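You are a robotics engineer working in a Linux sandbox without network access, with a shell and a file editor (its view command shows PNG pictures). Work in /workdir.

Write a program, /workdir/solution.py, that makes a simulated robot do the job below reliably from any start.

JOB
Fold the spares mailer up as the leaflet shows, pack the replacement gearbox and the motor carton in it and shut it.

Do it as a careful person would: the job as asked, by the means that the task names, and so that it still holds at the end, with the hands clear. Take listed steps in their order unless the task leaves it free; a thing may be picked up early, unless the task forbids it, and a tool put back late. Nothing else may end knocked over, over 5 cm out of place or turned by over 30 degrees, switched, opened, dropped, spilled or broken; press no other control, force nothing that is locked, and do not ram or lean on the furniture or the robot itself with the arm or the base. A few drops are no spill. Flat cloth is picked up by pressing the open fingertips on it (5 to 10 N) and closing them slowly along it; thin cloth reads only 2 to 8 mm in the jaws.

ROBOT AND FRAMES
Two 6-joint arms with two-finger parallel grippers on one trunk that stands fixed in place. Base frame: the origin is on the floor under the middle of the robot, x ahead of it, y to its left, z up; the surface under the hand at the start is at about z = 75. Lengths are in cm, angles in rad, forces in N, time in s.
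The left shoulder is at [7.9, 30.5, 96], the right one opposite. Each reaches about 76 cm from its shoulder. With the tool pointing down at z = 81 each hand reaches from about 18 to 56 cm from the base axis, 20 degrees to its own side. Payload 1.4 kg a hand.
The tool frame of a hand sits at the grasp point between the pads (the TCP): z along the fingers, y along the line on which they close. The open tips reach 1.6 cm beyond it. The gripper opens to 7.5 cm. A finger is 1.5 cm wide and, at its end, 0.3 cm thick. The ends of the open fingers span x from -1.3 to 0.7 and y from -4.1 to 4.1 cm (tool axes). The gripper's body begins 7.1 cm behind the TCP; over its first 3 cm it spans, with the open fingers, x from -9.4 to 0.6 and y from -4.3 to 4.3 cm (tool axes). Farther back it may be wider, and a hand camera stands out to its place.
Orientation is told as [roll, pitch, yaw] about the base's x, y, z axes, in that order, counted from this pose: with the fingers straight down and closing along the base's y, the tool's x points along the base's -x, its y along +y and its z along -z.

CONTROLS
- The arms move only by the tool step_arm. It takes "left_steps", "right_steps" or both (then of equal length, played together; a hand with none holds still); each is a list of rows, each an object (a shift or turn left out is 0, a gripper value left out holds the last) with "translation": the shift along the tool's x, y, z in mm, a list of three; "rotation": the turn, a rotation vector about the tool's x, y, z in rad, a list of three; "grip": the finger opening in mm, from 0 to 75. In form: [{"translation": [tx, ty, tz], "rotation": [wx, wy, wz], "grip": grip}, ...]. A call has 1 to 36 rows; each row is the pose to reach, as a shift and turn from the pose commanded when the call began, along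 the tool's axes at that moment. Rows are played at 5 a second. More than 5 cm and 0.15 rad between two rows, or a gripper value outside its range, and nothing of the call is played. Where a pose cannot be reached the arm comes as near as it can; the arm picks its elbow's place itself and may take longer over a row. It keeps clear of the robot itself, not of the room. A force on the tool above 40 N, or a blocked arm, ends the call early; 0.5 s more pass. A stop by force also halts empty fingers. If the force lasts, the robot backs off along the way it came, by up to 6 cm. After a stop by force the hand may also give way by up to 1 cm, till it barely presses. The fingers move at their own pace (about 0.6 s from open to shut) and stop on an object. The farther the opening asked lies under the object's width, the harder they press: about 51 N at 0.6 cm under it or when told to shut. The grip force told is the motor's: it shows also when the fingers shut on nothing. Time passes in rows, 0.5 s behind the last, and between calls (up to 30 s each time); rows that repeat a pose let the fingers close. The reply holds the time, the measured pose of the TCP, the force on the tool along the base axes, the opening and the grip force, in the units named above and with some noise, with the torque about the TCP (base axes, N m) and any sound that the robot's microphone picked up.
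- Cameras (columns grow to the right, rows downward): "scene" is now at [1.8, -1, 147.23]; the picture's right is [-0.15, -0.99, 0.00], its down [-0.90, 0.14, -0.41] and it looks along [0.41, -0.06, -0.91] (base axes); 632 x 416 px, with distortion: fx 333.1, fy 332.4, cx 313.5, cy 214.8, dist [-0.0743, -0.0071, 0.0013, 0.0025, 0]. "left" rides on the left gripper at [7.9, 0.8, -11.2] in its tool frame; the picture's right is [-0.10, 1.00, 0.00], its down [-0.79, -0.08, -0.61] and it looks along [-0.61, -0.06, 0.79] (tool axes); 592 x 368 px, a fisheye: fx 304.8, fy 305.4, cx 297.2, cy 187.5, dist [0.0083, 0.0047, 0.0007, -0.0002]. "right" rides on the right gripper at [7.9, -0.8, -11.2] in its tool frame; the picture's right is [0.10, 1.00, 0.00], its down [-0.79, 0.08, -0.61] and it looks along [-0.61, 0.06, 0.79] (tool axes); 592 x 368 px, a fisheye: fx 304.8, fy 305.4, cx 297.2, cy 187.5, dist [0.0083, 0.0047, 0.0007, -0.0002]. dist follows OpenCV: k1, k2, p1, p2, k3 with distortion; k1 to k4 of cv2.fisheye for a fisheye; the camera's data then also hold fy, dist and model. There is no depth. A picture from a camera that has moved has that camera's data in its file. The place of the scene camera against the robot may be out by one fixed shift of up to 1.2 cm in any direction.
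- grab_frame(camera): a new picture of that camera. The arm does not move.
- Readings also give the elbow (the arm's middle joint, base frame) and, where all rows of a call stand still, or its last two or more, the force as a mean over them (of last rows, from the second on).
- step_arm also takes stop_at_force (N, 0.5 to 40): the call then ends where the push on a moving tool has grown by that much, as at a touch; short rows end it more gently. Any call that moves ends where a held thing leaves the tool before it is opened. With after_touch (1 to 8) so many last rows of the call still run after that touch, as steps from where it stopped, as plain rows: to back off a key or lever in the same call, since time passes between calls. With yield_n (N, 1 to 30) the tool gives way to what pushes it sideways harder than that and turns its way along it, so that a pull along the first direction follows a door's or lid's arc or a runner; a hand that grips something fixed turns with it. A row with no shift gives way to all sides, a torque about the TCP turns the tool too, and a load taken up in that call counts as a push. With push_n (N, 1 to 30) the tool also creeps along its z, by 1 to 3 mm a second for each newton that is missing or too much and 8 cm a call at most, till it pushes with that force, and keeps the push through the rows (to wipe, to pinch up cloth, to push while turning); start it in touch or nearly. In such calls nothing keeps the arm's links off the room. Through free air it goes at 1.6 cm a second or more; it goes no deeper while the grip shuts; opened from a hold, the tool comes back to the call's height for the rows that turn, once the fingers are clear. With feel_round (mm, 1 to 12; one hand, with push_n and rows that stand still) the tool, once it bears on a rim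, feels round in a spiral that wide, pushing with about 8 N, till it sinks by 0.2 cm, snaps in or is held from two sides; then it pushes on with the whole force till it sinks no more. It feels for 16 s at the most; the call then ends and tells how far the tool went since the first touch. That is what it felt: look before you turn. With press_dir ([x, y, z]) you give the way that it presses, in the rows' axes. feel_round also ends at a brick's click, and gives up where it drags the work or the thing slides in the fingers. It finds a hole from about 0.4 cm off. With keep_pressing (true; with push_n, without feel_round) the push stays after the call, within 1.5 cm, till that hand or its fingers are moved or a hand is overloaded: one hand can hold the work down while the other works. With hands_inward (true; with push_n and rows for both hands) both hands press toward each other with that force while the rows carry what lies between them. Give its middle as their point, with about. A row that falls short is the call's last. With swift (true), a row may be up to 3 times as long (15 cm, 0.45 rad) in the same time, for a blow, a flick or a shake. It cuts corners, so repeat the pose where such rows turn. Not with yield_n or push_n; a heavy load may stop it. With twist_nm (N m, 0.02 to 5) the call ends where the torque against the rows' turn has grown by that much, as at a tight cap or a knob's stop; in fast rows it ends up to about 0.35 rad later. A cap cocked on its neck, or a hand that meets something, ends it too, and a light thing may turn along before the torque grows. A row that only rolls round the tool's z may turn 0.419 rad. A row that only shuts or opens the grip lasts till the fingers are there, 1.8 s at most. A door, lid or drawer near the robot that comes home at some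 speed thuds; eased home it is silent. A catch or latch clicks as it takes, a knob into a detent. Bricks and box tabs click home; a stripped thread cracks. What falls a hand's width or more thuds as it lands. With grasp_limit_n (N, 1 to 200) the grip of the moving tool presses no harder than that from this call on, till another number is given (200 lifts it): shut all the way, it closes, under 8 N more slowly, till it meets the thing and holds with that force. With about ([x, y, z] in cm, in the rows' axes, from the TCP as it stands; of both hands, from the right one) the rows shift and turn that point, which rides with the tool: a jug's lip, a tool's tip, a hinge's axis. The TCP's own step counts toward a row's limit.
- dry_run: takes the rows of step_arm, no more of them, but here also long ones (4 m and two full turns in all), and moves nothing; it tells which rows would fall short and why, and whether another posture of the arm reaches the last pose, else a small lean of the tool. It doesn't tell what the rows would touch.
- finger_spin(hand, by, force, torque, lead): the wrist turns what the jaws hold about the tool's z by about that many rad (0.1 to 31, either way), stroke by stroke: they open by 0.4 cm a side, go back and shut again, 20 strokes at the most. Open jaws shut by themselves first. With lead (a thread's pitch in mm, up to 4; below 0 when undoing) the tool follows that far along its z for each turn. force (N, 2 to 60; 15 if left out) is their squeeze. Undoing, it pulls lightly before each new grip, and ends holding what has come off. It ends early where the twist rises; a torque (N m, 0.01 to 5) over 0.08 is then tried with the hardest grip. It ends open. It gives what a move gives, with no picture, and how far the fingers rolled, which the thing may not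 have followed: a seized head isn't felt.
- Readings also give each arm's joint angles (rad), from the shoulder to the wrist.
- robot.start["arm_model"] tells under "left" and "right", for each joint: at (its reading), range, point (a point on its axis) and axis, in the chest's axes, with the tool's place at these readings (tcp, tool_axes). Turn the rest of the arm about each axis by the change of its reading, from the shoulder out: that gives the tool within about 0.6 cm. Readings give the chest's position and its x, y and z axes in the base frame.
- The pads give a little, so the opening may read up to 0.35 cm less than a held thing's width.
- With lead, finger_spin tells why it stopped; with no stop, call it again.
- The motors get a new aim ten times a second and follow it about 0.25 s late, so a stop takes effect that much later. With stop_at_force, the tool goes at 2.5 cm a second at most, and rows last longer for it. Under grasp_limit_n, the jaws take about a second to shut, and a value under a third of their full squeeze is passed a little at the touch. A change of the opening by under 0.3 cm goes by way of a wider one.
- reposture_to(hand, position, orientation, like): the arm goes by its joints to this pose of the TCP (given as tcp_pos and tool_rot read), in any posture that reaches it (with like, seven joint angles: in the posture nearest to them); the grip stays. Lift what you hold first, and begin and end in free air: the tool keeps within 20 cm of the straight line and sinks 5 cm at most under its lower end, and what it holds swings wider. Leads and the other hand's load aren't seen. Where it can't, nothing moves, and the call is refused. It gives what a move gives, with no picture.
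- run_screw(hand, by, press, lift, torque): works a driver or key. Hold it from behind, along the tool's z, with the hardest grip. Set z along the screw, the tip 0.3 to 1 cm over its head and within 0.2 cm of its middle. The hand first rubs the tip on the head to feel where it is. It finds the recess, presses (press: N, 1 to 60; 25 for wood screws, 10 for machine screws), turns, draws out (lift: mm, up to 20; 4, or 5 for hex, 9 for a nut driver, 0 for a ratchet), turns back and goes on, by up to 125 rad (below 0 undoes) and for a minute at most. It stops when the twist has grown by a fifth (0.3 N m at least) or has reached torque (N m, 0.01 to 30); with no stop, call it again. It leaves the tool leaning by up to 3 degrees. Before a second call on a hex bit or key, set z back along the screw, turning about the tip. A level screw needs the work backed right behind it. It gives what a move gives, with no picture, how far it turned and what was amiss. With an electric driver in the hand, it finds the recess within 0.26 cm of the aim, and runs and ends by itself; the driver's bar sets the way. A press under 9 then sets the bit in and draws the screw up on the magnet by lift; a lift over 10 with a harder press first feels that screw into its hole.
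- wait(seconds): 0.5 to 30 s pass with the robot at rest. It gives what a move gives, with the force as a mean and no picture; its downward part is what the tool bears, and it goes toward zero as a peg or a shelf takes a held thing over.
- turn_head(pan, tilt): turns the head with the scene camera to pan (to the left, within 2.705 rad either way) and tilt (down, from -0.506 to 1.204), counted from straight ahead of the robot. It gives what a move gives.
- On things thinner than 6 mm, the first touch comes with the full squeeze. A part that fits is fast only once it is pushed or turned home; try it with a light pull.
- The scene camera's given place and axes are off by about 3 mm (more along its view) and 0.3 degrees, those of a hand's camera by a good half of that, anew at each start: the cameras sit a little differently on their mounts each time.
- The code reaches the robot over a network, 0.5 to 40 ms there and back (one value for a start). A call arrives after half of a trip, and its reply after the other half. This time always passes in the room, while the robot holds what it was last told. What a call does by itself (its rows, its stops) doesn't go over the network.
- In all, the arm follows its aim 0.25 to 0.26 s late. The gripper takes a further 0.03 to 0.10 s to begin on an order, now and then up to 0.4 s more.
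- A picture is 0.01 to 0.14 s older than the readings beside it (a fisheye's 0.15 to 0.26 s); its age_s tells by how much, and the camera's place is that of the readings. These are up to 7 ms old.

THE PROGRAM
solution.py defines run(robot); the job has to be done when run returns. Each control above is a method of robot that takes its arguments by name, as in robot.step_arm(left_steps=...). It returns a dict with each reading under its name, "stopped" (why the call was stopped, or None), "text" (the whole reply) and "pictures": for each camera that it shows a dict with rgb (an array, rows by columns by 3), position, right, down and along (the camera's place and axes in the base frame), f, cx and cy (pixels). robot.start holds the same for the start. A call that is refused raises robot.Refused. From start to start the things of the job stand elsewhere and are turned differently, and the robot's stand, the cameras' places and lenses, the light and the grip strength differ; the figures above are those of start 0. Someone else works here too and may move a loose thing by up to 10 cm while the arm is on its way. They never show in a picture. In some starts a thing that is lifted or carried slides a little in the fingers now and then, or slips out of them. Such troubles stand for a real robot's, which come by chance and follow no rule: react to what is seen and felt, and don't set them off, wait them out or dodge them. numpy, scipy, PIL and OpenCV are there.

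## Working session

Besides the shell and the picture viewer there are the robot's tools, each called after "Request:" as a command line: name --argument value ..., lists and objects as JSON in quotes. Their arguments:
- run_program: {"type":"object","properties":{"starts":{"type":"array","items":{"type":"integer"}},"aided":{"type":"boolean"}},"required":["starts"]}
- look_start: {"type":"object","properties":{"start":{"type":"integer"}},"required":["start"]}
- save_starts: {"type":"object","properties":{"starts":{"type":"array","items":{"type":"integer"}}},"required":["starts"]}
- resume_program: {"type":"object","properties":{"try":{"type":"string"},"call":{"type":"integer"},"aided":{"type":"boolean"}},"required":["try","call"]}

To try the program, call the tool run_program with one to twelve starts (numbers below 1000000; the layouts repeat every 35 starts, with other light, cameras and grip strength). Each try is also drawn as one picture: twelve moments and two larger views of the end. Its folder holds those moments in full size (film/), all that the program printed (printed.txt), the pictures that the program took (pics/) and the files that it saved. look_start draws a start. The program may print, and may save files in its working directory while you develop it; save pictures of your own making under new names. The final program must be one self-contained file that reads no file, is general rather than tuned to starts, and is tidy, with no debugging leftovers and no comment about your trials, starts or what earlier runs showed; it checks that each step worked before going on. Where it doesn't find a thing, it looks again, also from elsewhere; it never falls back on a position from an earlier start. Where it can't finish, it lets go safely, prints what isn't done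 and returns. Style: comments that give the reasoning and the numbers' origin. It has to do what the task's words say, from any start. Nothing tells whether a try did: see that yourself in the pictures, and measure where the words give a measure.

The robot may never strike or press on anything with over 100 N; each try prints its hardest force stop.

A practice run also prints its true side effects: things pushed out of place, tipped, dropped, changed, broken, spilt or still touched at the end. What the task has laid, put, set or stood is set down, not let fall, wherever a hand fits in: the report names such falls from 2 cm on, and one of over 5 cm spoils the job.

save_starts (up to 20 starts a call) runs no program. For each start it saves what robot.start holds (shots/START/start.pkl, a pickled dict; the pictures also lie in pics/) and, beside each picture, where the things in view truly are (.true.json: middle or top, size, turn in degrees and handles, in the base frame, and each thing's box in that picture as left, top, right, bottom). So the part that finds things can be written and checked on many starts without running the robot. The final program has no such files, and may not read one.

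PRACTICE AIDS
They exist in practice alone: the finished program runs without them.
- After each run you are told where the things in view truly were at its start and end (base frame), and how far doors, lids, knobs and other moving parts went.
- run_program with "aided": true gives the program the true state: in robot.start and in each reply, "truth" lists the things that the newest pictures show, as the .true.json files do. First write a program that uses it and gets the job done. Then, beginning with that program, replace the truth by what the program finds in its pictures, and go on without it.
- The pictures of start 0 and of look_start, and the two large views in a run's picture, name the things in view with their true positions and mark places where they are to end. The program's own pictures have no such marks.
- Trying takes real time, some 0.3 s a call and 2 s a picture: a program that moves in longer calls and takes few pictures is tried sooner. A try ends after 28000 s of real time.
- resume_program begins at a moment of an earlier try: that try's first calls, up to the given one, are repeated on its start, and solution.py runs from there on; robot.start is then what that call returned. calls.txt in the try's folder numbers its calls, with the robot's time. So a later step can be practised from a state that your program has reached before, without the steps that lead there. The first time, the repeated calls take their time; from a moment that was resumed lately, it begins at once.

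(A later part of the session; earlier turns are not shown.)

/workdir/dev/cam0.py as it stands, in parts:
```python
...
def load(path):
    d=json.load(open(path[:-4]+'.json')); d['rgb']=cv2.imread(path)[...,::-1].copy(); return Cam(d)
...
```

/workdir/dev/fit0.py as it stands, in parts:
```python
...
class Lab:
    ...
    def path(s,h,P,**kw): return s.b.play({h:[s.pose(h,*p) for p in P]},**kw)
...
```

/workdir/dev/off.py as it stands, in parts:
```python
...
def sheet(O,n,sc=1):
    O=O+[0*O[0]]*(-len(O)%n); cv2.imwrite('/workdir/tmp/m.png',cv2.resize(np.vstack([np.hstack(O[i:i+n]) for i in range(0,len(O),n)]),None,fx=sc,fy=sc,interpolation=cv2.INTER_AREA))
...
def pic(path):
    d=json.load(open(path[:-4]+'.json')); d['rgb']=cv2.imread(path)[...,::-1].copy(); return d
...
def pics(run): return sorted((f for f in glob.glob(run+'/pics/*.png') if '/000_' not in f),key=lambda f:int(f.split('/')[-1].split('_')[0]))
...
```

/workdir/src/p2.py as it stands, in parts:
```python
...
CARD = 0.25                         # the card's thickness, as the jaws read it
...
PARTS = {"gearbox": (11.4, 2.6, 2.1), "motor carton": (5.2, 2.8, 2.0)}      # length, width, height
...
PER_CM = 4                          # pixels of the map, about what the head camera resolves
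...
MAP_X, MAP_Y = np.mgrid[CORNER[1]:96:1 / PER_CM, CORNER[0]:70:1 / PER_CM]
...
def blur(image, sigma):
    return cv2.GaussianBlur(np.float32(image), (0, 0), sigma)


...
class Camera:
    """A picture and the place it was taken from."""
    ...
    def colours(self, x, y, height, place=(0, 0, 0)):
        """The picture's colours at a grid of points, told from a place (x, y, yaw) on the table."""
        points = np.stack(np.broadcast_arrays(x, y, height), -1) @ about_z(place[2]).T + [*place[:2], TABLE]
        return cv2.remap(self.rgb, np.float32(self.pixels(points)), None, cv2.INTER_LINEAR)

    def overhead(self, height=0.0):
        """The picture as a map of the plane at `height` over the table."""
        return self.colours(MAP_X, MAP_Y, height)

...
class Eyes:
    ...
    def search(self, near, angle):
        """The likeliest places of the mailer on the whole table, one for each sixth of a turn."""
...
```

```bash
cd /workdir && sed -n 420,810p src/p3.py
```

```text
    # ---- the ends: the box faces the robot, and each hand folds the end on its side

    def ears(self, work):
        self.hold(OTHER[work])
        w = self.side(work)
        self.move({work: [w(20, 0, 10, 30, 20), w(17, -7.5, 2, 45, 25)]})
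        back_ear = [(45, 3.2, 45, 25, 0), (90, 3.2, 45, 25, -20), (136, 3.1, 42, 30, -38)]
        front_ear = [(0, 3.1, 30, 42, 0), (45, 3.1, 30, 35, 0), (90, 3.1, 35, 25, 0), (115, 3.1, 35, 15, 15),
                     (135, 3.1, 35, 5, 35)]
        for end, way, force in ((-1, back_ear, 1.6), (1, front_ear, 2.2)):
            crease, axes = Crease(w(8.49, end * 4.75, 1.7).tip, w.u, -end * w.v), w.lean(*way[0][2:])
            self.move({work: [Pose(tip, axes) for tip in (w(15, end * 7, 1.8).tip, crease.at(-35, 3.3),
                                                          crease.at(10, 3.2))]})
            self.crank(work, crease, way, force, 0.25, 30)
            self.arms.wait(10)
            self.move({work: self.uncrank(work, crease, way, 70) + [w(15, end, 2, 30, 35)]})

    @staticmethod
    def rolled(hand):
        """The angles of a side wall whose tab is in its slot."""
        return {f"{hand} outer wall": 89, f"{hand} wall top": 80, f"{hand} inner wall": 100}

    def side_wall(self, work):
        self.hold(OTHER[work])
        w, clicks = self.side(work), self.arms.clicks
        if self.eyes.angle[f"{OTHER[work]} outer wall"] < 45:
            # The lid's weight has the back wall sag, and its ear would stick out above the roll.
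            self.move({work: [w(17, -6, 8, 55, 15), w(15, -11, 10, 55, 15), w(10.5, -11, 10, 55, 15)]})
            self.move({work: w(10.5, -4.5, 10.5, 55, 15)}, 8)
            self.move({work: [w(11, -8.5, 10, 55, 15), w(16, -8.5, 9, 55, 15)]}, 8)
        if self.eyes.angle[f"{work} inner wall"] < 80:
            self.roll(work)
        for _ in range(2):
            if self.arms.clicks == clicks:
                self.check(self.rolled(work))
                self.seat(work)

    def roll(self, work):
        """Raise a side wall and roll it over the ears between the fingers."""
        hold, clicks = OTHER[work], self.arms.clicks
        w, held = self.side(work), self.arms.aim[hold]
        # The holding hand tips the box, so that the other gets under the wall.
        self.move({work: [w(20, 1, 5, 50, 15), w(24, 1.5, 1.8, 55, 15)]})
        tilt, pivot = turn(np.radians(7) * np.cross(w.u, UP)), w(-HALF_LENGTH, 0, 0).tip
        self.move({hold: [held.pushing(0), Pose(pivot + tilt @ (held.tip - pivot), tilt @ held.axes)]}, 8)
        self.move({work: [w(22.5, 1.5, 1.4, 55, 15), w(19, 1.5, 1.4, 55, 15)]}, 10)
        self.move({hold: [held.pushing(0), held]}, 8)

        def rolling(wall, bend, out, grip=0.0, back=30, v=0.3):
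            """The inner fingertip on the inner wall, 3.8 cm from the roll, which is 6.3 cm from the base."""
            u = HALF_LENGTH + 6.3 * cosd(wall) + 3.8 * cosd(wall + bend) + 0.3 * sind(wall + bend)
            z = 6.3 * sind(wall) + 3.8 * sind(wall + bend) - 0.3 * cosd(wall + bend)
            return w(u + grip / 2 * cosd(out), v, z - grip / 2 * sind(out), out, back, grip)

        self.move({work: [rolling(20, 0, 55, 0, 15, 1.5), rolling(40, 5, 55, 0, 15, 1.5), rolling(60, 10, 50, 0, 20, 1),
                          rolling(78, 15, 40), rolling(88, 25, 30)]}, 12)
        for pose in (rolling(92, 45, 25, 6.5), rolling(93, 70, 22, 6.5), rolling(92, 90, 20, 6.5),
                     rolling(90, 108, 20, 5.5), rolling(90, 125, 10, 4.2), rolling(90, 140, 3, 3.2),
                     w(7.9, 0.3, 2.5, 0, 30, 2.4)):
            force = self.arms.exerted(work)     # each pose is led by most of the force that the last one needed
            self.move({work: pose.pushing(force * min(0.85, 5 / max(np.linalg.norm(force), 0.1)))}, 12)
        # Close on the three layers, 0.95 cm together, and draw the tab down until it clicks or the pads slide.
        z = self.height(work)
        self.move({work: [w(8, 0.3, z + 0.1, 0, 30, 2), w(8.4, 0.3, z + 0.3, 0, 30, 0.95)]}, 5, settle=3)
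        for force in (6, 12, 18):
            if self.arms.clicks == clicks and self.height(work) > z - 0.8:
                self.move({work: w(8.4, 0.3, z - 0.3, 0, 30, 0.9).pushing(-force * UP)}, 5, settle=3)
        self.move({work: self.bearing(work)}, 8)
        opened = w(8.4, 0.3, z, 0, 30, 3.5)
        self.move({work: opened}, 5, settle=3)
        self.move({work: [opened.backed(6), w(17, 3, 10, 30, 20, 3.5)]})

    def seat(self, work):
        """Press on a roll's inner edge until its tab clicks home."""
        w, clicks = self.side(work), self.arms.clicks
        top = w(6.9, 0, 6.3, 58, 15)
        self.move({work: [w(12, 0, 11, 58, 15), top.raised(2)]})
        for force in (10, 16, 22, 28):
            if self.arms.clicks == clicks:
                self.move({work: top.pushing(force * (0.25 * w.u - UP))}, 4, settle=2)
        self.move({work: self.lift_off(work) + [w(17, 3, 10, 30, 20)]}, 12)

    def wing(self, work):
        """Fold a wing of the upright lid: in a pinch up to square, as the lid would give way, then by a push."""
        self.hold(OTHER[work])
        w, angle = self.side(work), self.eyes.angle
        slope, start = angle["back wall"] + angle["lid"], angle[f"{work} wing"]
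        along, normal = sind(slope) * UP - cosd(slope) * w.v, cosd(slope) * UP + sind(slope) * w.v
        crease = Crease(w(7.7, -5.3, 5.8).tip + 5 * along, w.u, normal)

        def holding(bend, grip=0.0):
            flap = crease.along(bend)
            axes = tool_axes(-unit(flap + 0.7 * along), unit(0.7 * flap - along))
            return Pose(crease.at(bend, 2.5) - 0.8 * along, axes, grip)

        def pushing(out, ahead, *lean, grip=4.0):
            """The outer fingertip `out` from the crease and `ahead` of the lid."""
            axes, finger = w.lean(*lean), crease.point - 0.5 * along + out * w.u + ahead * normal
            return Pose(finger - grip / 2 * SIGN[work] * axes[:, 1], axes, grip)

        first = np.clip(start, 30, 88)
        grasp = holding(first, 5.5).shifted(crease.at(start, 3.4) - crease.at(first, 3.4))
        self.move({work: [w(17, 3, 10, 30, 20, 3.5), grasp.backed(6), grasp]})
        self.pinch(work, holding(first))
        self.move({work: [holding((first + 88) / 2), holding(88)]}, 10)
        self.move({work: [pushing(0.2, 2.6, 3, 52, grip=2), pushing(0.1, 3.1, 8, 52).pushing(-1.5 * w.u)]}, 4, settle=1)
        self.move({work: [pushing(-1.5, 2.7, 25, 52).pushing(-2.3 * w.u - normal),
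                          pushing(-3, 0.3, 38, 55).pushing(-2.2 * w.u - 1.5 * normal)]}, 6)
        self.arms.wait(12)
        self.move({work: [pushing(-1.5, 3, 38, 50), pushing(0.7, 4, 30, 50), pushing(2.5, 7, 30, 45),
                          w(20, 3, 13, 30, 20)]}, 12)

    # ---- the parts

    def locate(self, name):
        """Where a part lies on the table, by the head camera or else by the hands'; the hands must be parked."""
        for pan in PANS:
            self.eyes.snap(pan)
            place = self.eyes.find_part(name)
            if place is not None:
                return place
        for hand, x, y in [(hand, x, y) for x, y in ((45, 28), (33, 28), (52, 14)) for hand in HANDS]:
            spot = np.array([x, SIGN[hand] * y])
            self.move({hand: self.arms.sweep(hand, Side(hand, (*spot, 0))(0, 12, 23, 0, 15, 7.5))}, settle=2)
            place = self.eyes.find_part(name, self.eyes.from_hand(hand), spot, 22)
            self.park(hand)
            if place is not None:
                return place
        raise Failed(f"the {name} is not to be seen")

    def crowding(self, pose):
        """By how much a hand's bulk comes nearer than 3 cm to the card that stands up from the table."""
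        share = np.linspace(0, 1, 8)[:, None, None]
        edges = np.vstack([(corners + share * (np.roll(corners, 1, 0) - corners)).reshape(-1, 3)
                           for corners, _ in fold(self.eyes.place, self.eyes.angle).values()])
        gaps = np.linalg.norm(edges[edges[:, 2] > TABLE + 1, None] - pose.bulk(), axis=2)
        return 5 - gaps.min(initial=5)

    def grasp_for(self, place):
        """The hand, the pose and its lean to grip a part across its width; rolled aside only if need be."""
        options = [(abs(roll) + cost + 30 * (SIGN[hand] * place[1] < 0), hand, roll, lean, flip)
                   for hand in HANDS for roll in range(-33, 34, 3) for flip in (0, np.pi)
                   for cost, lean in ((0, 22), (1, 33), (7, 6), (8, -12))]
        fitting = []
        for cost, hand, roll, lean, flip in sorted(options):
            if fitting and cost > min(fitting)[0]:
                break
            axes = Rotation.from_euler("ZXY", [place[2] + flip, np.radians(roll), -np.radians(lean)]).as_matrix()
            grasp = Pose([place[0], place[1], TABLE + 0.5 + 1.2 * abs(sind(roll))], axes @ TOOL_DOWN, 6.5)
            way = [grasp.backed(8), grasp.backed(4), grasp]
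            room = min(self.arms.room(hand, pose) for pose in way[::2])
            # Close to the robot, only dry_run knows all that the arm keeps clear of.
            if room > 0.06 and (place[0] > 35 or self.arms.reaches(hand, [way[0], grasp.shifted([-0.5, 0, 0])])):
                cost += 20 * max(0.3 - room, 0) + 15 * max(map(self.crowding, way))
                fitting.append((cost, len(fitting), hand, grasp, lean))
        if not fitting:
            raise Failed("a part lies out of reach")
        return min(fitting)[2:]

    def handy(self, place):
        """Whether a part can be gripped with enough lean for the gripper's body to pass between the wings."""
        return self.grasp_for(place)[2] > 20

    def pick(self, name, place):
        """Lift a part from about `place`; gives the hand and its lean."""
        hand, grasp, lean = self.grasp_for(place)
        for _ in range(4):
            # A last look from close by is more exact, and shows if someone has moved the part.
            # Where a glint hides it from this camera, the head's finding stands.
            above = grasp.backed(8)
            if abs(place[1] - self.eyes.place[1]) < 16:     # come down from above the open lid
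                self.move({hand: self.arms.sweep(hand, above.raised(15))})
            self.move({hand: self.arms.sweep(hand, above)}, settle=2)
            seen = self.eyes.find_part(name, self.eyes.from_hand(hand), place)
            place, before, last_hand = place if seen is None else seen, grasp, hand
            hand, grasp, lean = self.grasp_for(place)
            if hand != last_hand:
                self.withdraw()
            elif np.linalg.norm(grasp.tip - before.tip) + 4 * np.linalg.norm(turn_of(grasp.axes @ before.axes.T)) < 3.5:
                break
        else:
            raise Failed(f"the {name} shows in a new place at each look")
        self.move({hand: [grasp.backed(4), grasp.raised(1.8 * abs(grasp.axes[2, 1]))]}, 10)
        self.taken_from = grasp.gripping(0)
        self.move({hand: self.taken_from}, settle=2)
        self.carry(hand, [self.taken_from.backed(4)])
        return hand, lean

    def carry(self, hand, path, speed=20):
        """Move a part that is held, and make sure that it still is."""
        if self.holds_part(hand):
            self.move({hand: path}, speed, settle=1)
        if not self.holds_part(hand):
            raise Failed("the part isn't in the fingers")

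    def put_down(self, hand, pose, over=4):
        self.carry(hand, self.arms.sweep(hand, pose.backed(over)))
        self.carry(hand, [pose.backed(1), pose], 10)
        self.move({hand: pose.gripping(6)}, settle=1)
        self.move({hand: pose.gripping(6).backed(7)})

    def set_aside(self, name, place):
        """Move a part to a free spot nearby that is out of the way and easy to reach."""
        length, width, _ = PARTS[name]
        hand, lean = self.pick(name, place)
        mailer = paint(self.eyes.outline(self.eyes.place, self.eyes.angle)) > 0
        on_table, out_of_way = (cv2.erode(distance_from(mask), np.ones((int(length * PER_CM), 1))) - width / 2
                                for mask in (~self.free | mailer, self.busy))
        stretch = np.hypot(MAP_X - SHOULDER[0], abs(MAP_Y) - SHOULDER[1]) - 25 * sind(lean)    # of the wrist
        cost = (np.hypot(MAP_X - place[0], MAP_Y - place[1]) / 5 + (stretch - 39).clip(0)
                - 9 * np.minimum(on_table, 4) - 6 * np.minimum(out_of_way, 2))
        cost[(MAP_X < 35) | (MAP_Y * SIGN[hand] < 0) | (abs(MAP_Y) > 48) | (stretch > 46)] = np.inf
        spot = [MAP_X.flat[cost.argmin()], MAP_Y.flat[cost.argmin()], TABLE + 0.55]
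        self.put_down(hand, Pose(spot, turn([0, -np.radians(lean), 0]) @ TOOL_DOWN))
        self.park(hand)

    def packed(self, name):
        """Whether a part lies in the box, within the 13.6 cm that the wings leave free when they come down."""
        offset = self.eyes.offset_in_box(name)
        return offset is not None and abs(offset) < (13.6 - PARTS[name][0]) / 2

    def pack(self, name):
        """Set a part down in the box: the gearbox along the back wall, the carton a finger's width before it."""
        if self.holder or np.any(abs(self.way_to_middle()) > [4, 4, 0.3]):
            self.hold(self.holder or "left")
            self.let_go()
            self.park()
            self.eyes.look()
        if self.packed(name):
            return
        u, v, offset = 0, -2.6 if name == "gearbox" else 1.6, self.eyes.offset_in_box(name)

        def at(u, v, z, grip=0.0):
            """The nearer the lid, the more the hand rolls away from it; in front it lets the head see the part."""
            w, roll = self.side(hand), np.interp(v, (-2.6, 1.6, 3), (14, 0, -9))
            return Pose(w(u, v, z).tip, w.lean(0, roll) @ w.lean().T @ w.lean(lean, 0, 90), grip)

        if offset is None:
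            place = self.locate(name)
            if not self.handy(place):
                self.set_aside(name, place)
                place = self.locate(name)
            hand, lean = self.pick(name, place)
            if abs(place[1] - self.eyes.place[1]) < 16:
                self.carry(hand, [self.taken_from.raised(23), at(21, 3, 23)])
            # Low over the table, then over the side wall and in front of the wing.
            self.carry(hand, self.arms.sweep(hand, at(21, 3, 5)) + [at(17, 4, 8.3), at(0, 4, 8.3), at(0, 3, 8)])
            if name == "gearbox":       # it has only 2 cm to spare at each end, and may have slid in the fingers
                self.eyes.snap()
                offset = self.eyes.offset_in_box(name, self.height(hand) - 0.9)
                if offset is None:
                    raise Failed("the gearbox hangs askew in the fingers")
                u = -SIGN[hand] * offset
            self.carry(hand, [at(u, 1.6, 7.6), at(u, v, 3.5), at(u, v, 1.1)], 8)
        else:                           # it is in the box already, but too near one end
            hand, lean, there = "left" if offset > 0 else "right", 22, abs(offset)
            self.move({hand: self.arms.sweep(hand, at(20, 4, 10)) + [at(there, 4, 9), at(there, 1.6, 8)]})
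            self.move({hand: [at(there, 0.8 * v, z, 4.2) for z in (4, 1.1)]}, 8)
            self.move({hand: at(there, v, 1.1)}, 5, settle=2)
            self.carry(hand, [at(there, v, 1.6), at(0, v, 1.6), at(0, v, 1.1)], 5)
        opened = PARTS[name][1] + 0.45
        self.move({hand: at(u, v, 1.1, opened)}, settle=1)
        self.move({hand: at(u, v, 3.5, opened)}, 8)
        self.move({hand: [at(u, 1.6, 8, opened), at(0, 4, 9), at(20, 5, 11)]})
        self.park()
        self.eyes.look()
        if not self.packed(name):
            raise Failed(f"the {name} doesn't lie right in the box")

    # ---- the lid

    def fold_tuck(self):
        """Pinch the tuck flap and bend it by 116 degrees, pushing the lid back so that it doesn't fold instead."""
        work, hold = "left", "right"
        self.hold(hold)
        w, angle, held = self.side(work), self.eyes.angle, self.arms.aim[hold]
        hinge = Crease(w(3.7, -HALF_WIDTH - HEIGHT * cosd(angle["back wall"]), 5.95).tip, w.v, UP)

        def holding(lid, flap, grip=0.0, force=0.0):
            """On the flap, with the lid and the flap so many degrees above the level."""
            axes = tool_axes(-cosd(42) * hinge.along(flap) - sind(42) * w.u,
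                             cosd(42) * w.u - sind(42) * hinge.along(flap))
            return Pose(hinge.at(lid, LID) + 2.5 * hinge.along(flap), axes, grip, force * hinge.along(lid + 90))

        lid = 180 - angle["back wall"] - angle["lid"]
        flap = lid - angle["tuck flap"]
        first = min(flap, 85)
        grasp = holding(lid, first, 5.5).shifted(3.6 * (hinge.along(flap) - hinge.along(first)))
        self.move({work: [w(20, 0, 18, 35, 10, 5.5, 45), grasp.backed(6), grasp]})
        self.pinch(work, holding(lid, first))
        self.move({work: [holding(112, 50, 0, 2), holding(136, 12, 0, 3)],
                   hold: [held.pushing(held.force + pull * w.v) for pull in (1.5, 3.5)]}, 8)
        self.arms.wait(10)
        grasp = holding(112, 55)
        self.move({work: grasp, hold: held}, 8)
        self.move({work: grasp.gripping(4)}, settle=1)
        self.move({work: [grasp.gripping(4).backed(6), w(20, -3, 16, 45, 15), w(26, 4, 14, 20, 10)]})

    def lower_lid(self):
        """Turn the box sideways, and press lid and flap down like a roof with the open right hand astride."""
        if np.any(abs(self.way_to_middle(SIDEWAYS)) > [4, 6, 0.3]):
            self.hold("right", SIDEWAYS)
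            self.let_go()
            self.eyes.look()
        w, h, angle = self.side("right"), self.side("left"), self.eyes.angle
        foot = Crease(w(HALF_WIDTH, 0, CARD / 2).tip, h.u, UP)
        start, rest = 180 - angle["lid"] - angle["back wall"], angle["tuck flap"]

        def astride(rise, bend, forward=0.0, down=0.0, wall=89):
            """One fingertip on the lid, which is `rise` above the level, and the other on the flap."""
            ridge = foot.at(180 - wall, HEIGHT) + LID * foot.along(rise)
            near = ridge - 2 * foot.along(rise) + CARD / 2 * foot.along(rise + 90)
            far = ridge + 3.3 * foot.along(rise - bend) + CARD / 2 * foot.along(rise - bend + 90)
            out, span = foot.polar(foot.point + far - near)
            out = max(out, 10)
            return Pose(near + span / 2 * foot.along(out), w.lean(out, 8), span, forward * h.u - down * UP)

        # The left hand keeps the box from sliding away.
        first, stop = astride(start, rest, wall=angle["back wall"]), h(HALF_WIDTH + CARD, 0, 3, 55, 10)
        self.move({"left": [h(14, 0, 8, 55, 10), stop.shifted(2 * h.u)], "right": [first.backed(8), first.backed(4)]})
        self.move({"left": stop, "right": first}, 6)
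        way = [(start - 10, rest + 10, 2, 2.5), (min(start - 12, 75), rest + 15, 2, 3),
               (min(start - 14, 60), rest + 15, 1, 3), (45, rest + 12, 0, 3), (26, rest, 0, 3)]
        self.move({"right": [astride(*row) for row in way],
                   "left": [stop.pushing(-h.u)] * 2 + [stop.shifted(by * h.u) for by in (0, 3, 7)]}, 7, settle=2)
        self.move({"right": [astride(45, rest), astride(62, rest).backed(2), w(12, 0, 12, 60, 8, 7)],
                   "left": [h(13, 0, 5, 50, 10), h(14, 0, 14, 30, 10)]}, 10)

    def shut(self):
        """The left hand steers the flap in; the open right hand backs the box and presses the lid home."""
        w, h, angle = self.side("left"), self.side("right"), self.eyes.angle
        hinge = Crease(h(HALF_WIDTH + 0.1, 0, 6).tip, w.u, UP)
        start, rest = 180 - angle["lid"] - angle["back wall"], angle["tuck flap"]

        def on_flap(rise, bend, out, push):
            normal = hinge.along(rise - bend + 90)
            tip = hinge.at(rise, LID) + 4 * hinge.along(rise - bend) + CARD * normal
            return Pose(tip, w.lean(out, 8), 0, -push * normal)

        def behind(out, forward=0.0, down=0.0):
            """One fingertip on the back wall; as the lean lessens, the other comes down on the lid."""
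            tip = h(HALF_WIDTH + 0.2, 0, 3.6).tip + 3.5 * hinge.along(out)
            return Pose(tip, h.lean(out, 8), 7, forward * w.u - down * UP)

        self.move({"left": w(14, 0, 14, 30, 10), "right": h(12, 0, 12, 60, 8, 7)})
        if start > 22:                  # else the flap is behind the front wall already
            touch = on_flap(start, rest, 25, 0)
            self.move({"left": touch.raised(3), "right": behind(66).shifted(3 * h.u)})
            self.move({"left": [touch, on_flap(max(start - 10, 40), rest + 12, 25, 1.5)],
                       "right": [behind(66).shifted(2 * h.u), behind(66, 0.5)]}, 5)
            # Bent past square with the lid still high, the flap's edge passes over the front wall.
            for flap, back in (((44, 88, 32, 2.7), (66, 2)), ((45, 104, 40, 3.8), (66, 3.2)),
                               ((47, 118, 42, 4.5), (66, 4)), ((36, 117, 42, 4.5), (58, 4)),
                               ((26, 110, 42, 4), (44, 4, 2))):
                self.move({"left": on_flap(*flap), "right": behind(*back)}, 4)
            self.move({"left": [on_flap(21, 95, 42, 2), w(6, 0, 7.5, 45, 8), w(11, 0, 9, 45, 8)],
                       "right": [behind(39, 2.5, 3.5), behind(39, 1, 3.5)]}, 6)
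        else:
            self.move({"left": w(11, 0, 9, 45, 8), "right": [behind(39).shifted(2 * h.u + 3 * UP), behind(39)]}, 8)
        self.move({"right": [behind(30, 0.5, 5), behind(21, 0, 10)], "left": w(7.5, 0, 3.8, 55, 8)}, 4)
        # Squeeze the long walls upright, and hold it all shut until the creases have set.
        front = w(HALF_WIDTH + CARD, 0, 3.8, 55, 8)
        self.move({"right": [behind(21, 0, 10), behind(21, 7, 9)],
                   "left": [front, front.pushing(-7 * w.u)]}, 4, settle=1)
        self.arms.wait(20)
        self.move({"right": [behind(21, 0, 4), behind(21), behind(21).shifted(h.u + 6 * UP)],
                   "left": [front, front.shifted(w.u), w(10, 0, 6, 55, 8)]}, 5)
        # From above, a lid that is ajar looks much like a shut one; from behind, its edge stands out.
        self.park("left")
        self.move({"right": h(14, 0, 8, 30, 0, 7.5, 90)}, settle=2)
        gap = self.eyes.lid_height("right") - HEIGHT - CARD
        self.park()
        if gap > 0.8:
            raise Failed(f"the lid stands {gap:.1f} cm open")


def run(robot):
    job = Job(robot)
    stages = job.stages()
    for what, step, hoped in stages:
        try:
            job.insist(step, hoped)
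        except (Failed, robot.Refused) as trouble:
            print(f"Could not {what}: {trouble}.")
            print("Not done either:", ", ".join(stage[0] for stage in stages) or "nothing else")
            return
    print("The mailer is folded, packed and shut.")
```

```bash
cd /workdir && cat dev/ed.py dev/off.py dev/spy.py dev/s.sh dev/l.sh dev/mk3.sh; cat tmp/t_hov.py
```

```text
def sub(f,a,b):
    f='/workdir/src/'+f+'.py'; s=open(f).read(); assert s.count(a)==1,(f,a,s.count(a)); open(f,'w').write(s.replace(a,b))
def cut(f,a,z,b):
    """replace from the start of a up to (not including) z"""
    f='/workdir/src/'+f+'.py'; s=open(f).read(); assert s.count(a)==1,(f,a,s.count(a)); i=s.index(a); j=s.index(z,i+1); open(f,'w').write(s[:i]+b+s[j:])
"""offline: eyes on saved pictures"""
import sys,time,pickle
_g={}; exec(open('/workdir/dev/cam0.py').read(),_g); shot,flat_pose=_g['shot'],_g['flat_pose']
for f in ('p1','p2','p3'): exec(open(f'/workdir/src/{f}.py').read())
np.set_printoptions(precision=2,suppress=True,linewidth=200)
def note(*a): pass
class Fake:
    def __init__(s,d): s.start=d
    def grab_frame(s,camera): return s.start
def eyes_of(d): return Eyes(Arms(Fake(d),Calibration()))
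def show(E,crop=None):
    im=np.uint8(E.rgb[...,::-1].clip(0,255)).copy(); im[~E.telling]=im[~E.telling]*.6+[60,0,60]; im=cv2.resize(im,None,fx=2,fy=2)
    for p in E.outline(E.place,E.angle)[1::2]: cv2.polylines(im,[np.int32((p*2+.5)*16)],True,(0,255,0),1,cv2.LINE_AA,4)
    if crop: c=np.int32(on_map(E.place)*2); im=np.pad(im,((300,300),(300,300),(0,0)))[c[1]+300-crop+60:c[1]+300+crop+60,c[0]+300-crop:c[0]+300+crop]
    return im[::-1,::-1].copy()
def sheet(O,n,sc=1):
    O=O+[0*O[0]]*(-len(O)%n); cv2.imwrite('/workdir/tmp/m.png',cv2.resize(np.vstack([np.hstack(O[i:i+n]) for i in range(0,len(O),n)]),None,fx=sc,fy=sc,interpolation=cv2.INTER_AREA))
import glob,json
def pic(path):
    d=json.load(open(path[:-4]+'.json')); d['rgb']=cv2.imread(path)[...,::-1].copy(); return d
def recs(run):
    """yield (record, Eyes as before the look)"""
    con=None
    for e in pickle.load(open(run+'/rec.pkl','rb')):
        d=dict(e['reply'],pictures={'scene':pic(sorted(f for f in glob.glob(run+'/pics/*_scene.png') if '/000_' not in f)[e.get('scenes',2)-1])}); E=eyes_of(d); E.arms.error.mean=e['mean']; E.pan=0; E.rise=e['rise']
        E.backdrop=np.unpackbits(e['backdrop'])[:MAP_X.size].reshape(MAP_X.shape)>0; E.place,E.angle=e['before']
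        con=e.get('contrast',con)
        if con is None: E.snap(); con=E.contrast
        E.contrast=con; yield e,E

_M=np.array([[.10,1,0],[-.79,.08,-.61],[-.61,.06,.79]]).T; _M={'right':turn(turn_of(_M)),'left':turn(turn_of(_M*[[-1,1,1],[1,-1,-1],[1,1,1]]))}
def pics(run): return sorted((f for f in glob.glob(run+'/pics/*.png') if '/000_' not in f),key=lambda f:int(f.split('/')[-1].split('_')[0]))
def handcam(f,mean):
    h=f[:-4].split('_')[-1]; C=Calibration(); C.mean=mean; c=Camera(pic(f)); ax=c.axes@_M[h].T; tip=c.position+ax@(TIP-[7.9,.8*SIGN[h],-11.2]); C.correct(h,inverse(h,tip,ax)[0],c); return c


# ================= DEV =================
import pickle, traceback, sys
np.set_printoptions(precision=1,suppress=True,linewidth=250)
SH={'front wall':'F','back wall':'B','lid':'LID','tuck flap':'T','left front ear':'lfe','right front ear':'rfe','left back ear':'lbe','right back ear':'rbe','left outer wall':'lo','right outer wall':'ro','left wall top':'lt','right wall top':'rt','left inner wall':'li','right inner wall':'ri','left wing':'lw','right wing':'rw'}
_T={}; _REC=[]; J=None
def tru(r):
    t=r.get('truth',[]); t=t['things'] if isinstance(t,dict) else t
    _T.update({x['name'].replace('lid wing','wing'):x for x in t}); return _T
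def true_state():
    m=_T.get('spares mailer')
    if not m: return None,None
    return np.array([*m['centre'][:2],np.radians(m['yaw'])]),{k:_T.get('spares mailer '+k,{}).get('now',0) for k in PANELS}
_last={}
def tline(full=False):
    m=_T.get('spares mailer')
    if not m: return ''
    an=true_state()[1]; o=[]
    key=np.array([*m['centre'],m['yaw']/5,m['tilt']/3])
    if full or np.abs(key-_last.get('M',0)).max()>.35: _last['M']=key; o.append(f"M{m['centre']} {m['yaw']} t{m['tilt']}")
    for k,v in an.items():
        if (full and abs(v)>=1.5) or abs(v-_last.get(k,0))>=2: _last[k]=v; o.append(f"{SH[k]}={v:.0f}")
    return ' '.join(o)
_out=open('log.txt','w')
def say(*a): print(*a,file=_out,flush=True)
def extra(r): return [l for l in r['text'].split('\n') if not l.startswith(('t:','left_','right_','left j','right j','chest','head','stops so'))]
def note(n,hands=HANDS):
    r=J.arms.reply; o=''
    for h in hands:
        s=Side(h,J.eyes.place if J.eyes.place is not None else (40,0,0)); A=np.array([s.u,s.v,UP]); o+=f" {h[0].upper()}{A@(J.arms.pose(h).tip-s.origin)}F{np.int32(np.round(A@J.arms.exerted(h)))}w{J.arms.width(h):.2f}"
    say(f"{r['t']:.0f} {n}:{o} |",tline())
def where(d=2):
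    f=sys._getframe(d); return f"{f.f_code.co_name}+{f.f_lineno-f.f_code.co_firstlineno}"
class Spy:
    def __init__(s,r): s.r=r; s.start=r.start; s.Refused=r.Refused; tru(r.start); s.n=0; s.parts={}; s.scenes=0; s.pics=0
    def __getattr__(s,n):
        def f(**k):
            s.n+=1
            try: r=getattr(s.r,n)(**k)
            except s.Refused as e: say('   ! REFUSED',n,str(e)[:200]); raise
            tru(r); s.scenes+=k.get('camera')=='scene'; s.pics+=n=='grab_frame'
            if n in ('step_arm','reposture_to','wait') and extra(r): say('   !',r['t'],f'call {s.n}',extra(r))
            for p in ('replacement gearbox','motor carton'):
                if p in _T:
                    key=np.array([*_T[p]['centre'],_T[p]['yaw']/10,_T[p]['tilt']/10])
                    if n=='grab_frame' and np.abs(key-s.parts.get(p,0)).max()>.5: s.parts[p]=key; say('   @',p,_T[p]['centre'],_T[p]['yaw'],_T[p]['tilt'],inbox(p))
            return r
        return f
def inbox(p):
    m=true_state()[0]
    if m is None or p not in _T: return ''
    d=about_z(-m[2])@(np.array(_T[p]['centre'])-[*m[:2],TABLE]); return f"box({-d[0]:.1f},{-d[1]:.1f},{d[2]:.1f})" if np.abs(d[:2]).max()<9 else ''
def snapshot():
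    A,E=J.arms,J.eyes; pk=lambda d:{h:(p.tip,p.axes,p.grip,p.force) for h,p in d.items()}
    return dict(n=A.robot.n,scenes=A.robot.scenes,reply={k:v for k,v in A.reply.items() if k not in('pictures','truth')},sent=pk(A.sent),aim=pk(A.aim),mean=dict(A.error.mean),place=E.place.copy(),angle=dict(E.angle),rise=E.rise,backdrop=np.packbits(E.backdrop),true=true_state(),contrast=E.contrast,holder=J.holder,rack=A.rack,parts={p:_T.get(p) for p in ('replacement gearbox','motor carton')})
def patch(cls,name):
    def d(f):
        old=getattr(cls,name); setattr(cls,name,lambda s,*a,**k:f(old,s,*a,**k))
    return d
@patch(Eyes,'fit')
def _(old,s,*a,**k):
    r=old(s,*a,**k); s.cost=min(getattr(s,'cost',1e9),r[0]); return r
@patch(Eyes,'look')
def _(old,s,*a,**k):
    before=s.place.copy(),dict(s.angle); s.cost=1e9
    try: return old(s,*a,**k)
    finally:
        p,an=true_state(); t=''
        if p is not None: d=s.place-p; d[2]=wrap(d[2]); t=f'err {d[:2]} {np.degrees(d[2]):.1f}'
        say(f"{s.arms.reply['t']:.0f} look call {s.arms.robot.n} pic {s.arms.robot.pics} cost {s.cost:.0f} at {s.place[:2]} {np.degrees(s.place[2]):.0f} {t} "+' '.join(f"{SH[k]}:{v:.0f}"+(f"({an[k]:.0f})" if an and abs(an[k]-v)>3 else '') for k,v in s.angle.items() if abs(v-before[1][k])>3 or (an and abs(an[k]-v)>8)))
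        _REC.append(dict(snapshot(),before=before,args=(a,k))); pickle.dump(_REC,open('rec.pkl','wb'))
@patch(Eyes,'find_part')
def _(old,s,name,*a,**k):
    r=old(s,name,*a,**k); p=_T.get(name if name!='gearbox' else 'replacement gearbox')
    say(f"   find {name} {'hand' if a else 'head'} pic {s.arms.robot.pics}",None if r is None else r*[1,1,57.3],p and (p['centre'],p['yaw'])); return r
@patch(Eyes,'offset_in_box')
def _(old,s,name,*a,**k):
    r=old(s,name,*a,**k); say(f"   offset {name} pic {s.arms.robot.pics}",r and round(r,1),inbox(name if name!='gearbox' else 'replacement gearbox')); return r
for _n in ('lid_height','find_rack'):
    @patch(Eyes,_n)
    def _(old,s,*a,_n=_n,**k):
        r=old(s,*a,**k); say('  ',_n,r and np.round(r,1)); return r
@patch(Calibration,'learn')
def _(old,s,*a,**k):
    r=old(s,*a,**k)
    if not r: say('   ! view not learnt',a[0])
    return r
@patch(Arms,'move')
def _(old,s,paths,*a,**k):
    w=where(3)
    if w.startswith(('carry','pinch','park','put_down')): w=where(4)+'>'+w.split('+')[0]
    try: return old(s,paths,*a,**k)
    finally: note(w,list(paths))
@patch(Failed,'__init__')
def _(old,s,*a):
    old(s,*a); say('   ! FAILED',where(3),*a)
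@patch(Job,'__init__')
def _(old,s,*a):
    global J
    J=s; old(s,*a)
@patch(Job,'insist')
def _(old,s,step,hoped):
    f=getattr(step,'func',step); say(f"#{s.arms.reply['t']:.0f} call {s.arms.robot.n} {f.__name__}{getattr(step,'args','')}",tline(True)); return old(s,step,hoped)
_run=run
def run(robot):
    try: _run(Spy(robot))
    except Exception as e: say(traceback.format_exc()[-900:]); print('CRASH',repr(e))
    say(f"#{J.arms.reply['t']:.0f} end",tline(True))
#!/bin/bash
# s.sh RUN : troubles and ends of each start
cd /workdir; for D in runs/$1*; do echo "== $D"; grep -E "^   !|Traceback|Error|lid_height|^#.* end" $D/log.txt | grep -v "heard: click'\]\|row [0-9] (.* hand): the held thing left" | sed "s/array//g; s/\([^ ]\)  */\1 /g" | cut -c1-${2:-170}; done
#!/bin/bash
# l.sh RUNDIR-suffix from to : filtered log between sim times
cd /workdir; cat runs/$1/log.txt | sed 's/array//g; s/^#\([0-9]*\)/\1 ##/; s/\[ */[/g; s/ *\]/]/g; s/\([^ ]\)  */\1 /g' | awk -v a=$2 -v b=$3 '/^[0-9]/{t=$1+0} t>=a&&t<=b' | cut -c1-${4:-190}
#!/bin/bash
cd /workdir; cat src/p1.py src/p2.py src/p3.py dev/spy.py "$@" > solution.py; python3 -m py_compile solution.py; date
exec(open('/workdir/dev/off.py').read())
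O=[]; S=[]
for run in sorted(glob.glob('runs/05[4-9]_*')):
    R=pickle.load(open(run+'/rec.pkl','rb')); P=pics(run); t=0
    for l in open(run+'/log.txt'):
        m=re.match(r'#?(\d+) ',l)
        if m: t=int(m[1])
        m=re.search(r'carry: ([LR])\[(.*?)\]',l)
        if m: z=float(m[2].split()[2])
        m=re.match(r'\s+offset gearbox pic (\d+) (\S+) box\((.*)\)',l)
        if m and eval(m[3])[2]>5:
            e=[e for e in R if e['reply']['t']<=t+.5][-1]; c=Camera(pic(P[int(m[1])-1])); c.position[2]+=e['rise']
            x,y=np.mgrid[-12:12:.08,-8:8:.08]; im=np.uint8(255*(c.colours(x,y,CARD+2.1+z-.9,e['place'])/255)**.6).transpose(1,0,2)[::-1,:,::-1].copy()
            cv2.putText(im,f"{run[5:]} {m[2]} ({eval(m[3])[0]})",(3,195),0,.45,(0,0,255),1); O.append(im); S.append((run,P[int(m[1])-1],e,z,eval(m[3])))
pickle.dump(S,open('tmp/hov.pkl','wb'))
sheet(O[3:],4)
```

```bash
cd /workdir && cat tmp/t_off.py; cat tmp/mkset.py; cat tmp/t_part.py; ls runs | tail -30
```

```text
exec(open('/workdir/dev/off.py').read())
for s in (0,4,7,10,13,14,22,27,33,23):
    run=f'runs/053_start{s}'; 
    # truth of parts by time
    T={}; t=0; hist=[]
    for l in open(run+'/log.txt'):
        m=re.match(r'#?([\d.]+) ',l)
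        if m: t=float(m[1])
        m=re.match(r'\s+@ (.*?) \[(.*?)\] (\S+) (\S+)',l)
        if m: hist.append((t,m[1].replace('replacement ',''),np.array(eval(m[2])),float(m[3])))
    out=[]
    first=True
    for e,E in recs(run):
        p,an=e['true']; t=e['reply']['t']
        E.place,E.angle=e['place'],e['angle']; E.snap()
        tr={}
        for h in hist:
            if h[0]<=t+.01: tr[h[1]]=h[2:]
        if first: out.append(f'rack {E.find_rack()}'); first=False; off=(E.place-p)[:2]
        if an['left wing']>60 and an['right wing']>60 and abs(wrap(p[2]-FACING))<.4:
            o=f'{t:.0f}:'
            for n in PARTS:
                d=about_z(-p[2])@(tr[n][0]-[*p[:2],TABLE]); inb=np.abs(d[:2]).max()<9
                r=E.offset_in_box(n); o+=f" {n[0]} {r if r is None else round(r,1)}({round(-d[0],1) if inb else None})"
            out.append(o)
        elif max(map(abs,an.values()))<3:
            for n in PARTS:
                r=E.find_part(n); out.append(n[0]+(' None' if r is None else f"{np.round(r[:2]-off-tr[n][0][:2],1)}{np.degrees(wrap(r[2]-np.radians(tr[n][1]),np.pi)):.0f}"))
    print(s,'; '.join(out))
exec(open('/workdir/dev/off.py').read())
S=[]
for run in sorted(glob.glob('runs/05[4-9]_*')+glob.glob('runs/06*')):
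    if not glob.glob(run+'/rec.pkl'): continue
    R=pickle.load(open(run+'/rec.pkl','rb')); P=pics(run)
    if R[0]['true'][0] is None: continue
    off=(R[0]['place']-R[0]['true'][0])[:2]
    for l in open(run+'/log.txt'):
        m=re.match(r'\s+find (.*) (hand|head) pic (\d+) (.*?) (\(\[.*)',l)
        if m and m[2]=='hand':
            c,y=eval(m[5]); S.append((run,m[1],P[int(m[3])-1],R[-1]['mean'],np.array([*(c[:2]+off),np.radians(y)])))
pickle.dump(S,open('tmp/handset.pkl','wb')); print(len(S))
O=[]
x,y=np.mgrid[-6:6:.05,-4:4:.05]
for run,n,f,mean,p in S:
    if n!='gearbox': O.append(np.uint8(handcam(f,mean).colours(x,y,2.0,p))[...,::-1])
O=O[:4]+O[15:]
O=O[:14]
for s in range(0,35,5):
    d,T=shot(s); E=eyes_of(d); E.pan=0; E.snap(); p=E.find_part('motor carton')
    if p is not None: O.append(np.uint8(E.camera.colours(x,y,2.0,p))[...,::-1])
sheet(O,7)
exec(open('/workdir/dev/off.py').read())
def err(r,p): return 'None' if r is None else f"{np.hypot(*(r-p)[:2]):.1f}/{np.degrees(wrap(r[2]-p[2],np.pi)):.0f}"
d,T=shot(0); E=eyes_of(d)
for name in PARTS:
    o=[]
    for run,n,f,mean,p in pickle.load(open('tmp/handset.pkl','rb')):
        if n==name: r=E.find_part(n,handcam(f,mean),p+[2,1,0]); o.append(f"{run.split('start')[1]}:{err(r,p)}@{E.score:.2f}")
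    print(name,' '.join(o))
o=[];fa=[]
for s in range(35):
    d,T=shot(s); E=eyes_of(d); E.pan=0; E.snap()
    if 'motor carton' not in T: continue
    t=T['motor carton']; fp=flat_pose(T); off=E.fit(fp,E.angle,{})[1]-fp; p=np.array([*(t['centre'][:2]+off[:2]),np.radians(t['yaw'])])
    r=E.find_part('motor carton'); c,w=np.int32(on_map(p)); o.append(f"{s}:{err(r,p)}@{E.score:.2f}{'H' if E.hidden[w,c] else ''}")
    E.hidden|=np.hypot(MAP_X-p[0],MAP_Y-p[1])<7; E.find_part('motor carton'); fa.append(E.score)
print(' '.join(o)); print('false',np.sort(fa)[-6:])
o=[];fa=[]
for run in sorted(glob.glob('runs/054_*')):
    for k,(e,E) in enumerate(recs(run)):
        if k not in (1,6): continue
        E.snap(); t=e['parts']['motor carton']; off=e['place']-e['true'][0]; p=np.array([*(t['centre'][:2]+off[:2]),np.radians(t['yaw'])])
        r=E.find_part('motor carton'); o.append(f"{run[14:]}:{err(r,p)}@{E.score:.2f}")
        E.hidden|=np.hypot(MAP_X-p[0],MAP_Y-p[1])<7; E.find_part('motor carton'); fa.append(E.score)
print(' '.join(o)); print('false',np.sort(fa)[-6:])
053_start18
053_start22
053_start23
053_start26
053_start27
053_start33
053_start4
053_start7
054_start10
054_start12
054_start18
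054_start21
054_start23
054_start26
054_start3
054_start32
054_start33
054_start7
055_start10
055_start12
055_start18
055_start23
055_start36
055_start37
055_start40
055_start41
055_start43
055_start44
055_start46
055_start50
```

View /workdir/tmp/m.png

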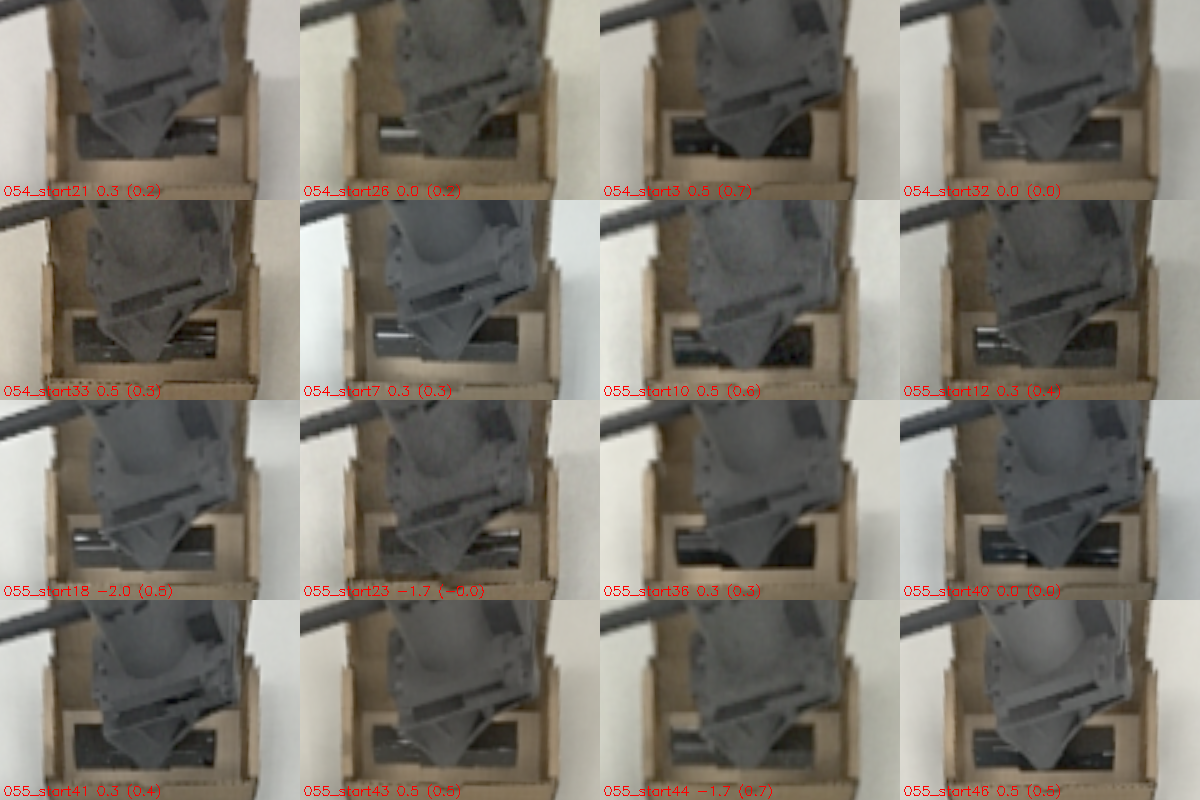

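```bash
cd /workdir && cat > tmp/t_off2.py <<'EOF'
exec(open('/workdir/dev/off.py').read())
import os
if not os.path.exists('tmp/offset.pkl') or len(sys.argv)>1:
  S=[]
  for run in sorted(glob.glob('runs/05[4-9]_*')+glob.glob('runs/06*')):
    if not os.path.exists(run+'/rec.pkl'): continue
    R=pickle.load(open(run+'/rec.pkl','rb')); P=pics(run); t=0
    if R[0]['true'][0] is None: continue
    for l in open(run+'/log.txt'):
        m=re.match(r'#?(\d+) ',l)
        if m: t=int(m[1])
        m=re.search(r'carry: ([LR])\[(.*?)\]',l)
        if m: z=float(m[2].split()[2])
        m=re.match(r'\s+offset gearbox pic (\d+) (\S+) ?(?:box\((.*)\))?',l)
        if m:
            tr=eval(m[3]) if m[3] else None
            e=[e for e in R if e['reply']['t']<=t+.5][-1]
            if S and S[-1][1]==P[int(m[1])-1]: continue
            S.append((run,P[int(m[1])-1],e['rise'],e['place'],z-.9 if tr and tr[2]>5 else 0,tr))
  pickle.dump(S,open('tmp/offset.pkl','wb'))
S=pickle.load(open('tmp/offset.pkl','rb'))
def meas(c,place,raised,kind):
    length,_,height=PARTS['gearbox']
    x, y = np.mgrid[-11:11.01:1 / PER_CM, -5:(-1 if raised else 4.3):1 / PER_CM]
    table = np.percentile(blur(c.overhead(),.6)[(abs(MAP_X - 42) < 18) & (abs(MAP_Y) < 35)], 80, axis=0)
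    light = blur(c.colours(x, y, CARD + height + raised, place), 0.8) / table
    if kind==0: shade=np.log(np.clip(light[..., 0], 0.15, 0.45))
    elif kind==1: shade=np.log(np.clip(light[..., 0]-light[...,2], 0.04, 0.15))
    elif kind==2: shade=np.log(np.clip(2*light[..., 0]-1.5*light[...,2], 0.13, 0.4))
    shade = cv2.blur(shade, (5, 1))
    step, span = shade[4:] - shade[:-4], round(length * PER_CM)
    first, last = (-step).max(1)[:-span].clip(0), step.max(1)[span:].clip(0)
    both = first * last
    k=np.arange(len(both)); wt=(both>.8*both.max())&(abs(k-both.argmax())<5)
    second=both[abs(k-both.argmax())>5].max()
    return -(x[2:,0][:len(both)][wt].mean() + length / 2), both.max(), second
for kind in (0,1,2):
    A={'hover':[], 'in':[], 'none':[]}
    for run,f,rise,place,raised,tr in S:
        c=Camera(pic(f)); c.position[2]+=rise
        o,s,s2=meas(c,place,raised,kind)
        A['none' if tr is None else 'hover' if raised else 'in'].append((o-(tr[0] if tr else o),s,s2/max(s,1e-6)))
    for k,v in A.items():
        v=np.array(v); print(kind,k,len(v),'err',v[:,0].min().round(2),v[:,0].mean().round(2),v[:,0].max().round(2),'score',np.sort(v[:,1])[[0,1,-2,-1]],'2nd',np.sort(v[:,2])[-2:])
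EOF
python3 tmp/t_off2.py
```

```text
0 hover 19 err -0.25 0.0 0.12 score [0.36 0.48 1.17 1.18] 2nd [0.9  0.91]
0 in 48 err -1.52 0.02 3.62 score [0.17 0.24 1.21 1.21] 2nd [0.47 0.96]
0 none 27 err 0.0 0.0 0.0 score [0.   0.   0.02 0.03] 2nd [0.82 0.87]
1 hover 19 err -0.03 0.11 0.25 score [1.1  1.1  1.53 1.6 ] 2nd [0.26 0.28]
1 in 48 err -1.3 0.01 3.0 score [0.25 0.48 1.72 1.73] 2nd [0.75 0.86]
1 none 27 err nan nan nan score [0.   0.   0.   0.02] 2nd [0.43 0.71]
2 hover 19 err -0.08 0.08 0.25 score [0.77 0.84 1.25 1.26] 2nd [0.29 0.33]
2 in 48 err -3.1 -0.05 3.25 score [0.13 0.34 1.26 1.26] 2nd [0.78 0.84]
2 none 27 err nan nan nan score [0.   0.   0.   0.01] 2nd [0.93 0.97]/workdir/tmp/t_off2.py:36: RuntimeWarning: Mean of empty slice.
  return -(x[2:,0][:len(both)][wt].mean() + length / 2), both.max(), second
numpy/_core/_methods.py:144: RuntimeWarning: invalid value encountered in scalar divide
  ret = ret.dtype.type(ret / rcount)
```

```bash
cd /workdir && cat >> tmp/t_off2.py <<'EOF'
O=[]
for run,f,rise,place,raised,tr in S:
    c=Camera(pic(f)); c.position[2]+=rise
    if tr is None: continue
    o,s,s2=meas(c,place,raised,1)
    if abs(o-tr[0])>.4 or s<.8 or s2/s>.6:
        print(run,f[-14:],tr,round(o,2),round(s,2),round(s2/s,2))
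        x,y=np.mgrid[-12:12:.08,-8:8:.08]; im=np.uint8(255*(c.colours(x,y,CARD+2.1+raised,place)/255)**.6).transpose(1,0,2)[::-1,:,::-1].copy(); cv2.putText(im,f"{run[5:]} {o:.1f} ({tr[0]})",(3,195),0,.45,(0,0,255),1); O.append(im)
sheet(O,4)
EOF
python3 tmp/t_off2.py 2>/dev/null | tail -n +10
```

```text
runs/054_start10 /305_scene.png (-0.8, 2.6, 1.3) -2.08 0.58 0.12
runs/054_start10 /314_scene.png (-0.9, 2.6, 1.3) -2.2 0.5 0.09
runs/054_start10 /323_scene.png (-0.9, 2.6, 1.3) -2.08 0.56 0.08
runs/054_start10 /332_scene.png (-0.9, 2.6, 1.3) -2.08 0.65 0.05
runs/054_start26 /318_scene.png (-0.7, 2.3, 1.3) 2.3 0.25 0.56
runs/054_start3 /330_scene.png (0.4, 2.7, 1.3) 0.42 0.48 0.75
runs/054_start32 /312_scene.png (0.0, 2.4, 1.3) -0.08 0.73 0.04
runs/054_start32 /327_scene.png (0.0, 2.5, 1.3) 0.05 0.62 0.61
runs/055_start12 /313_scene.png (0.4, -3.2, 1.3) 0.42 0.8 0.71
runs/055_start18 /345_scene.png (0.2, -3.2, 1.3) 0.17 0.91 0.73
runs/055_start23 /378_scene.png (0.2, -3.1, 1.3) 0.17 0.88 0.75
runs/055_start36 /318_scene.png (0.4, -3.3, 1.3) 0.67 0.9 0.86
runs/055_start40 /335_scene.png (0.6, -3.0, 1.3) 0.67 1.03 0.71
runs/055_start44 /322_scene.png (-0.1, -3.2, 1.3) -0.08 0.88 0.61
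```

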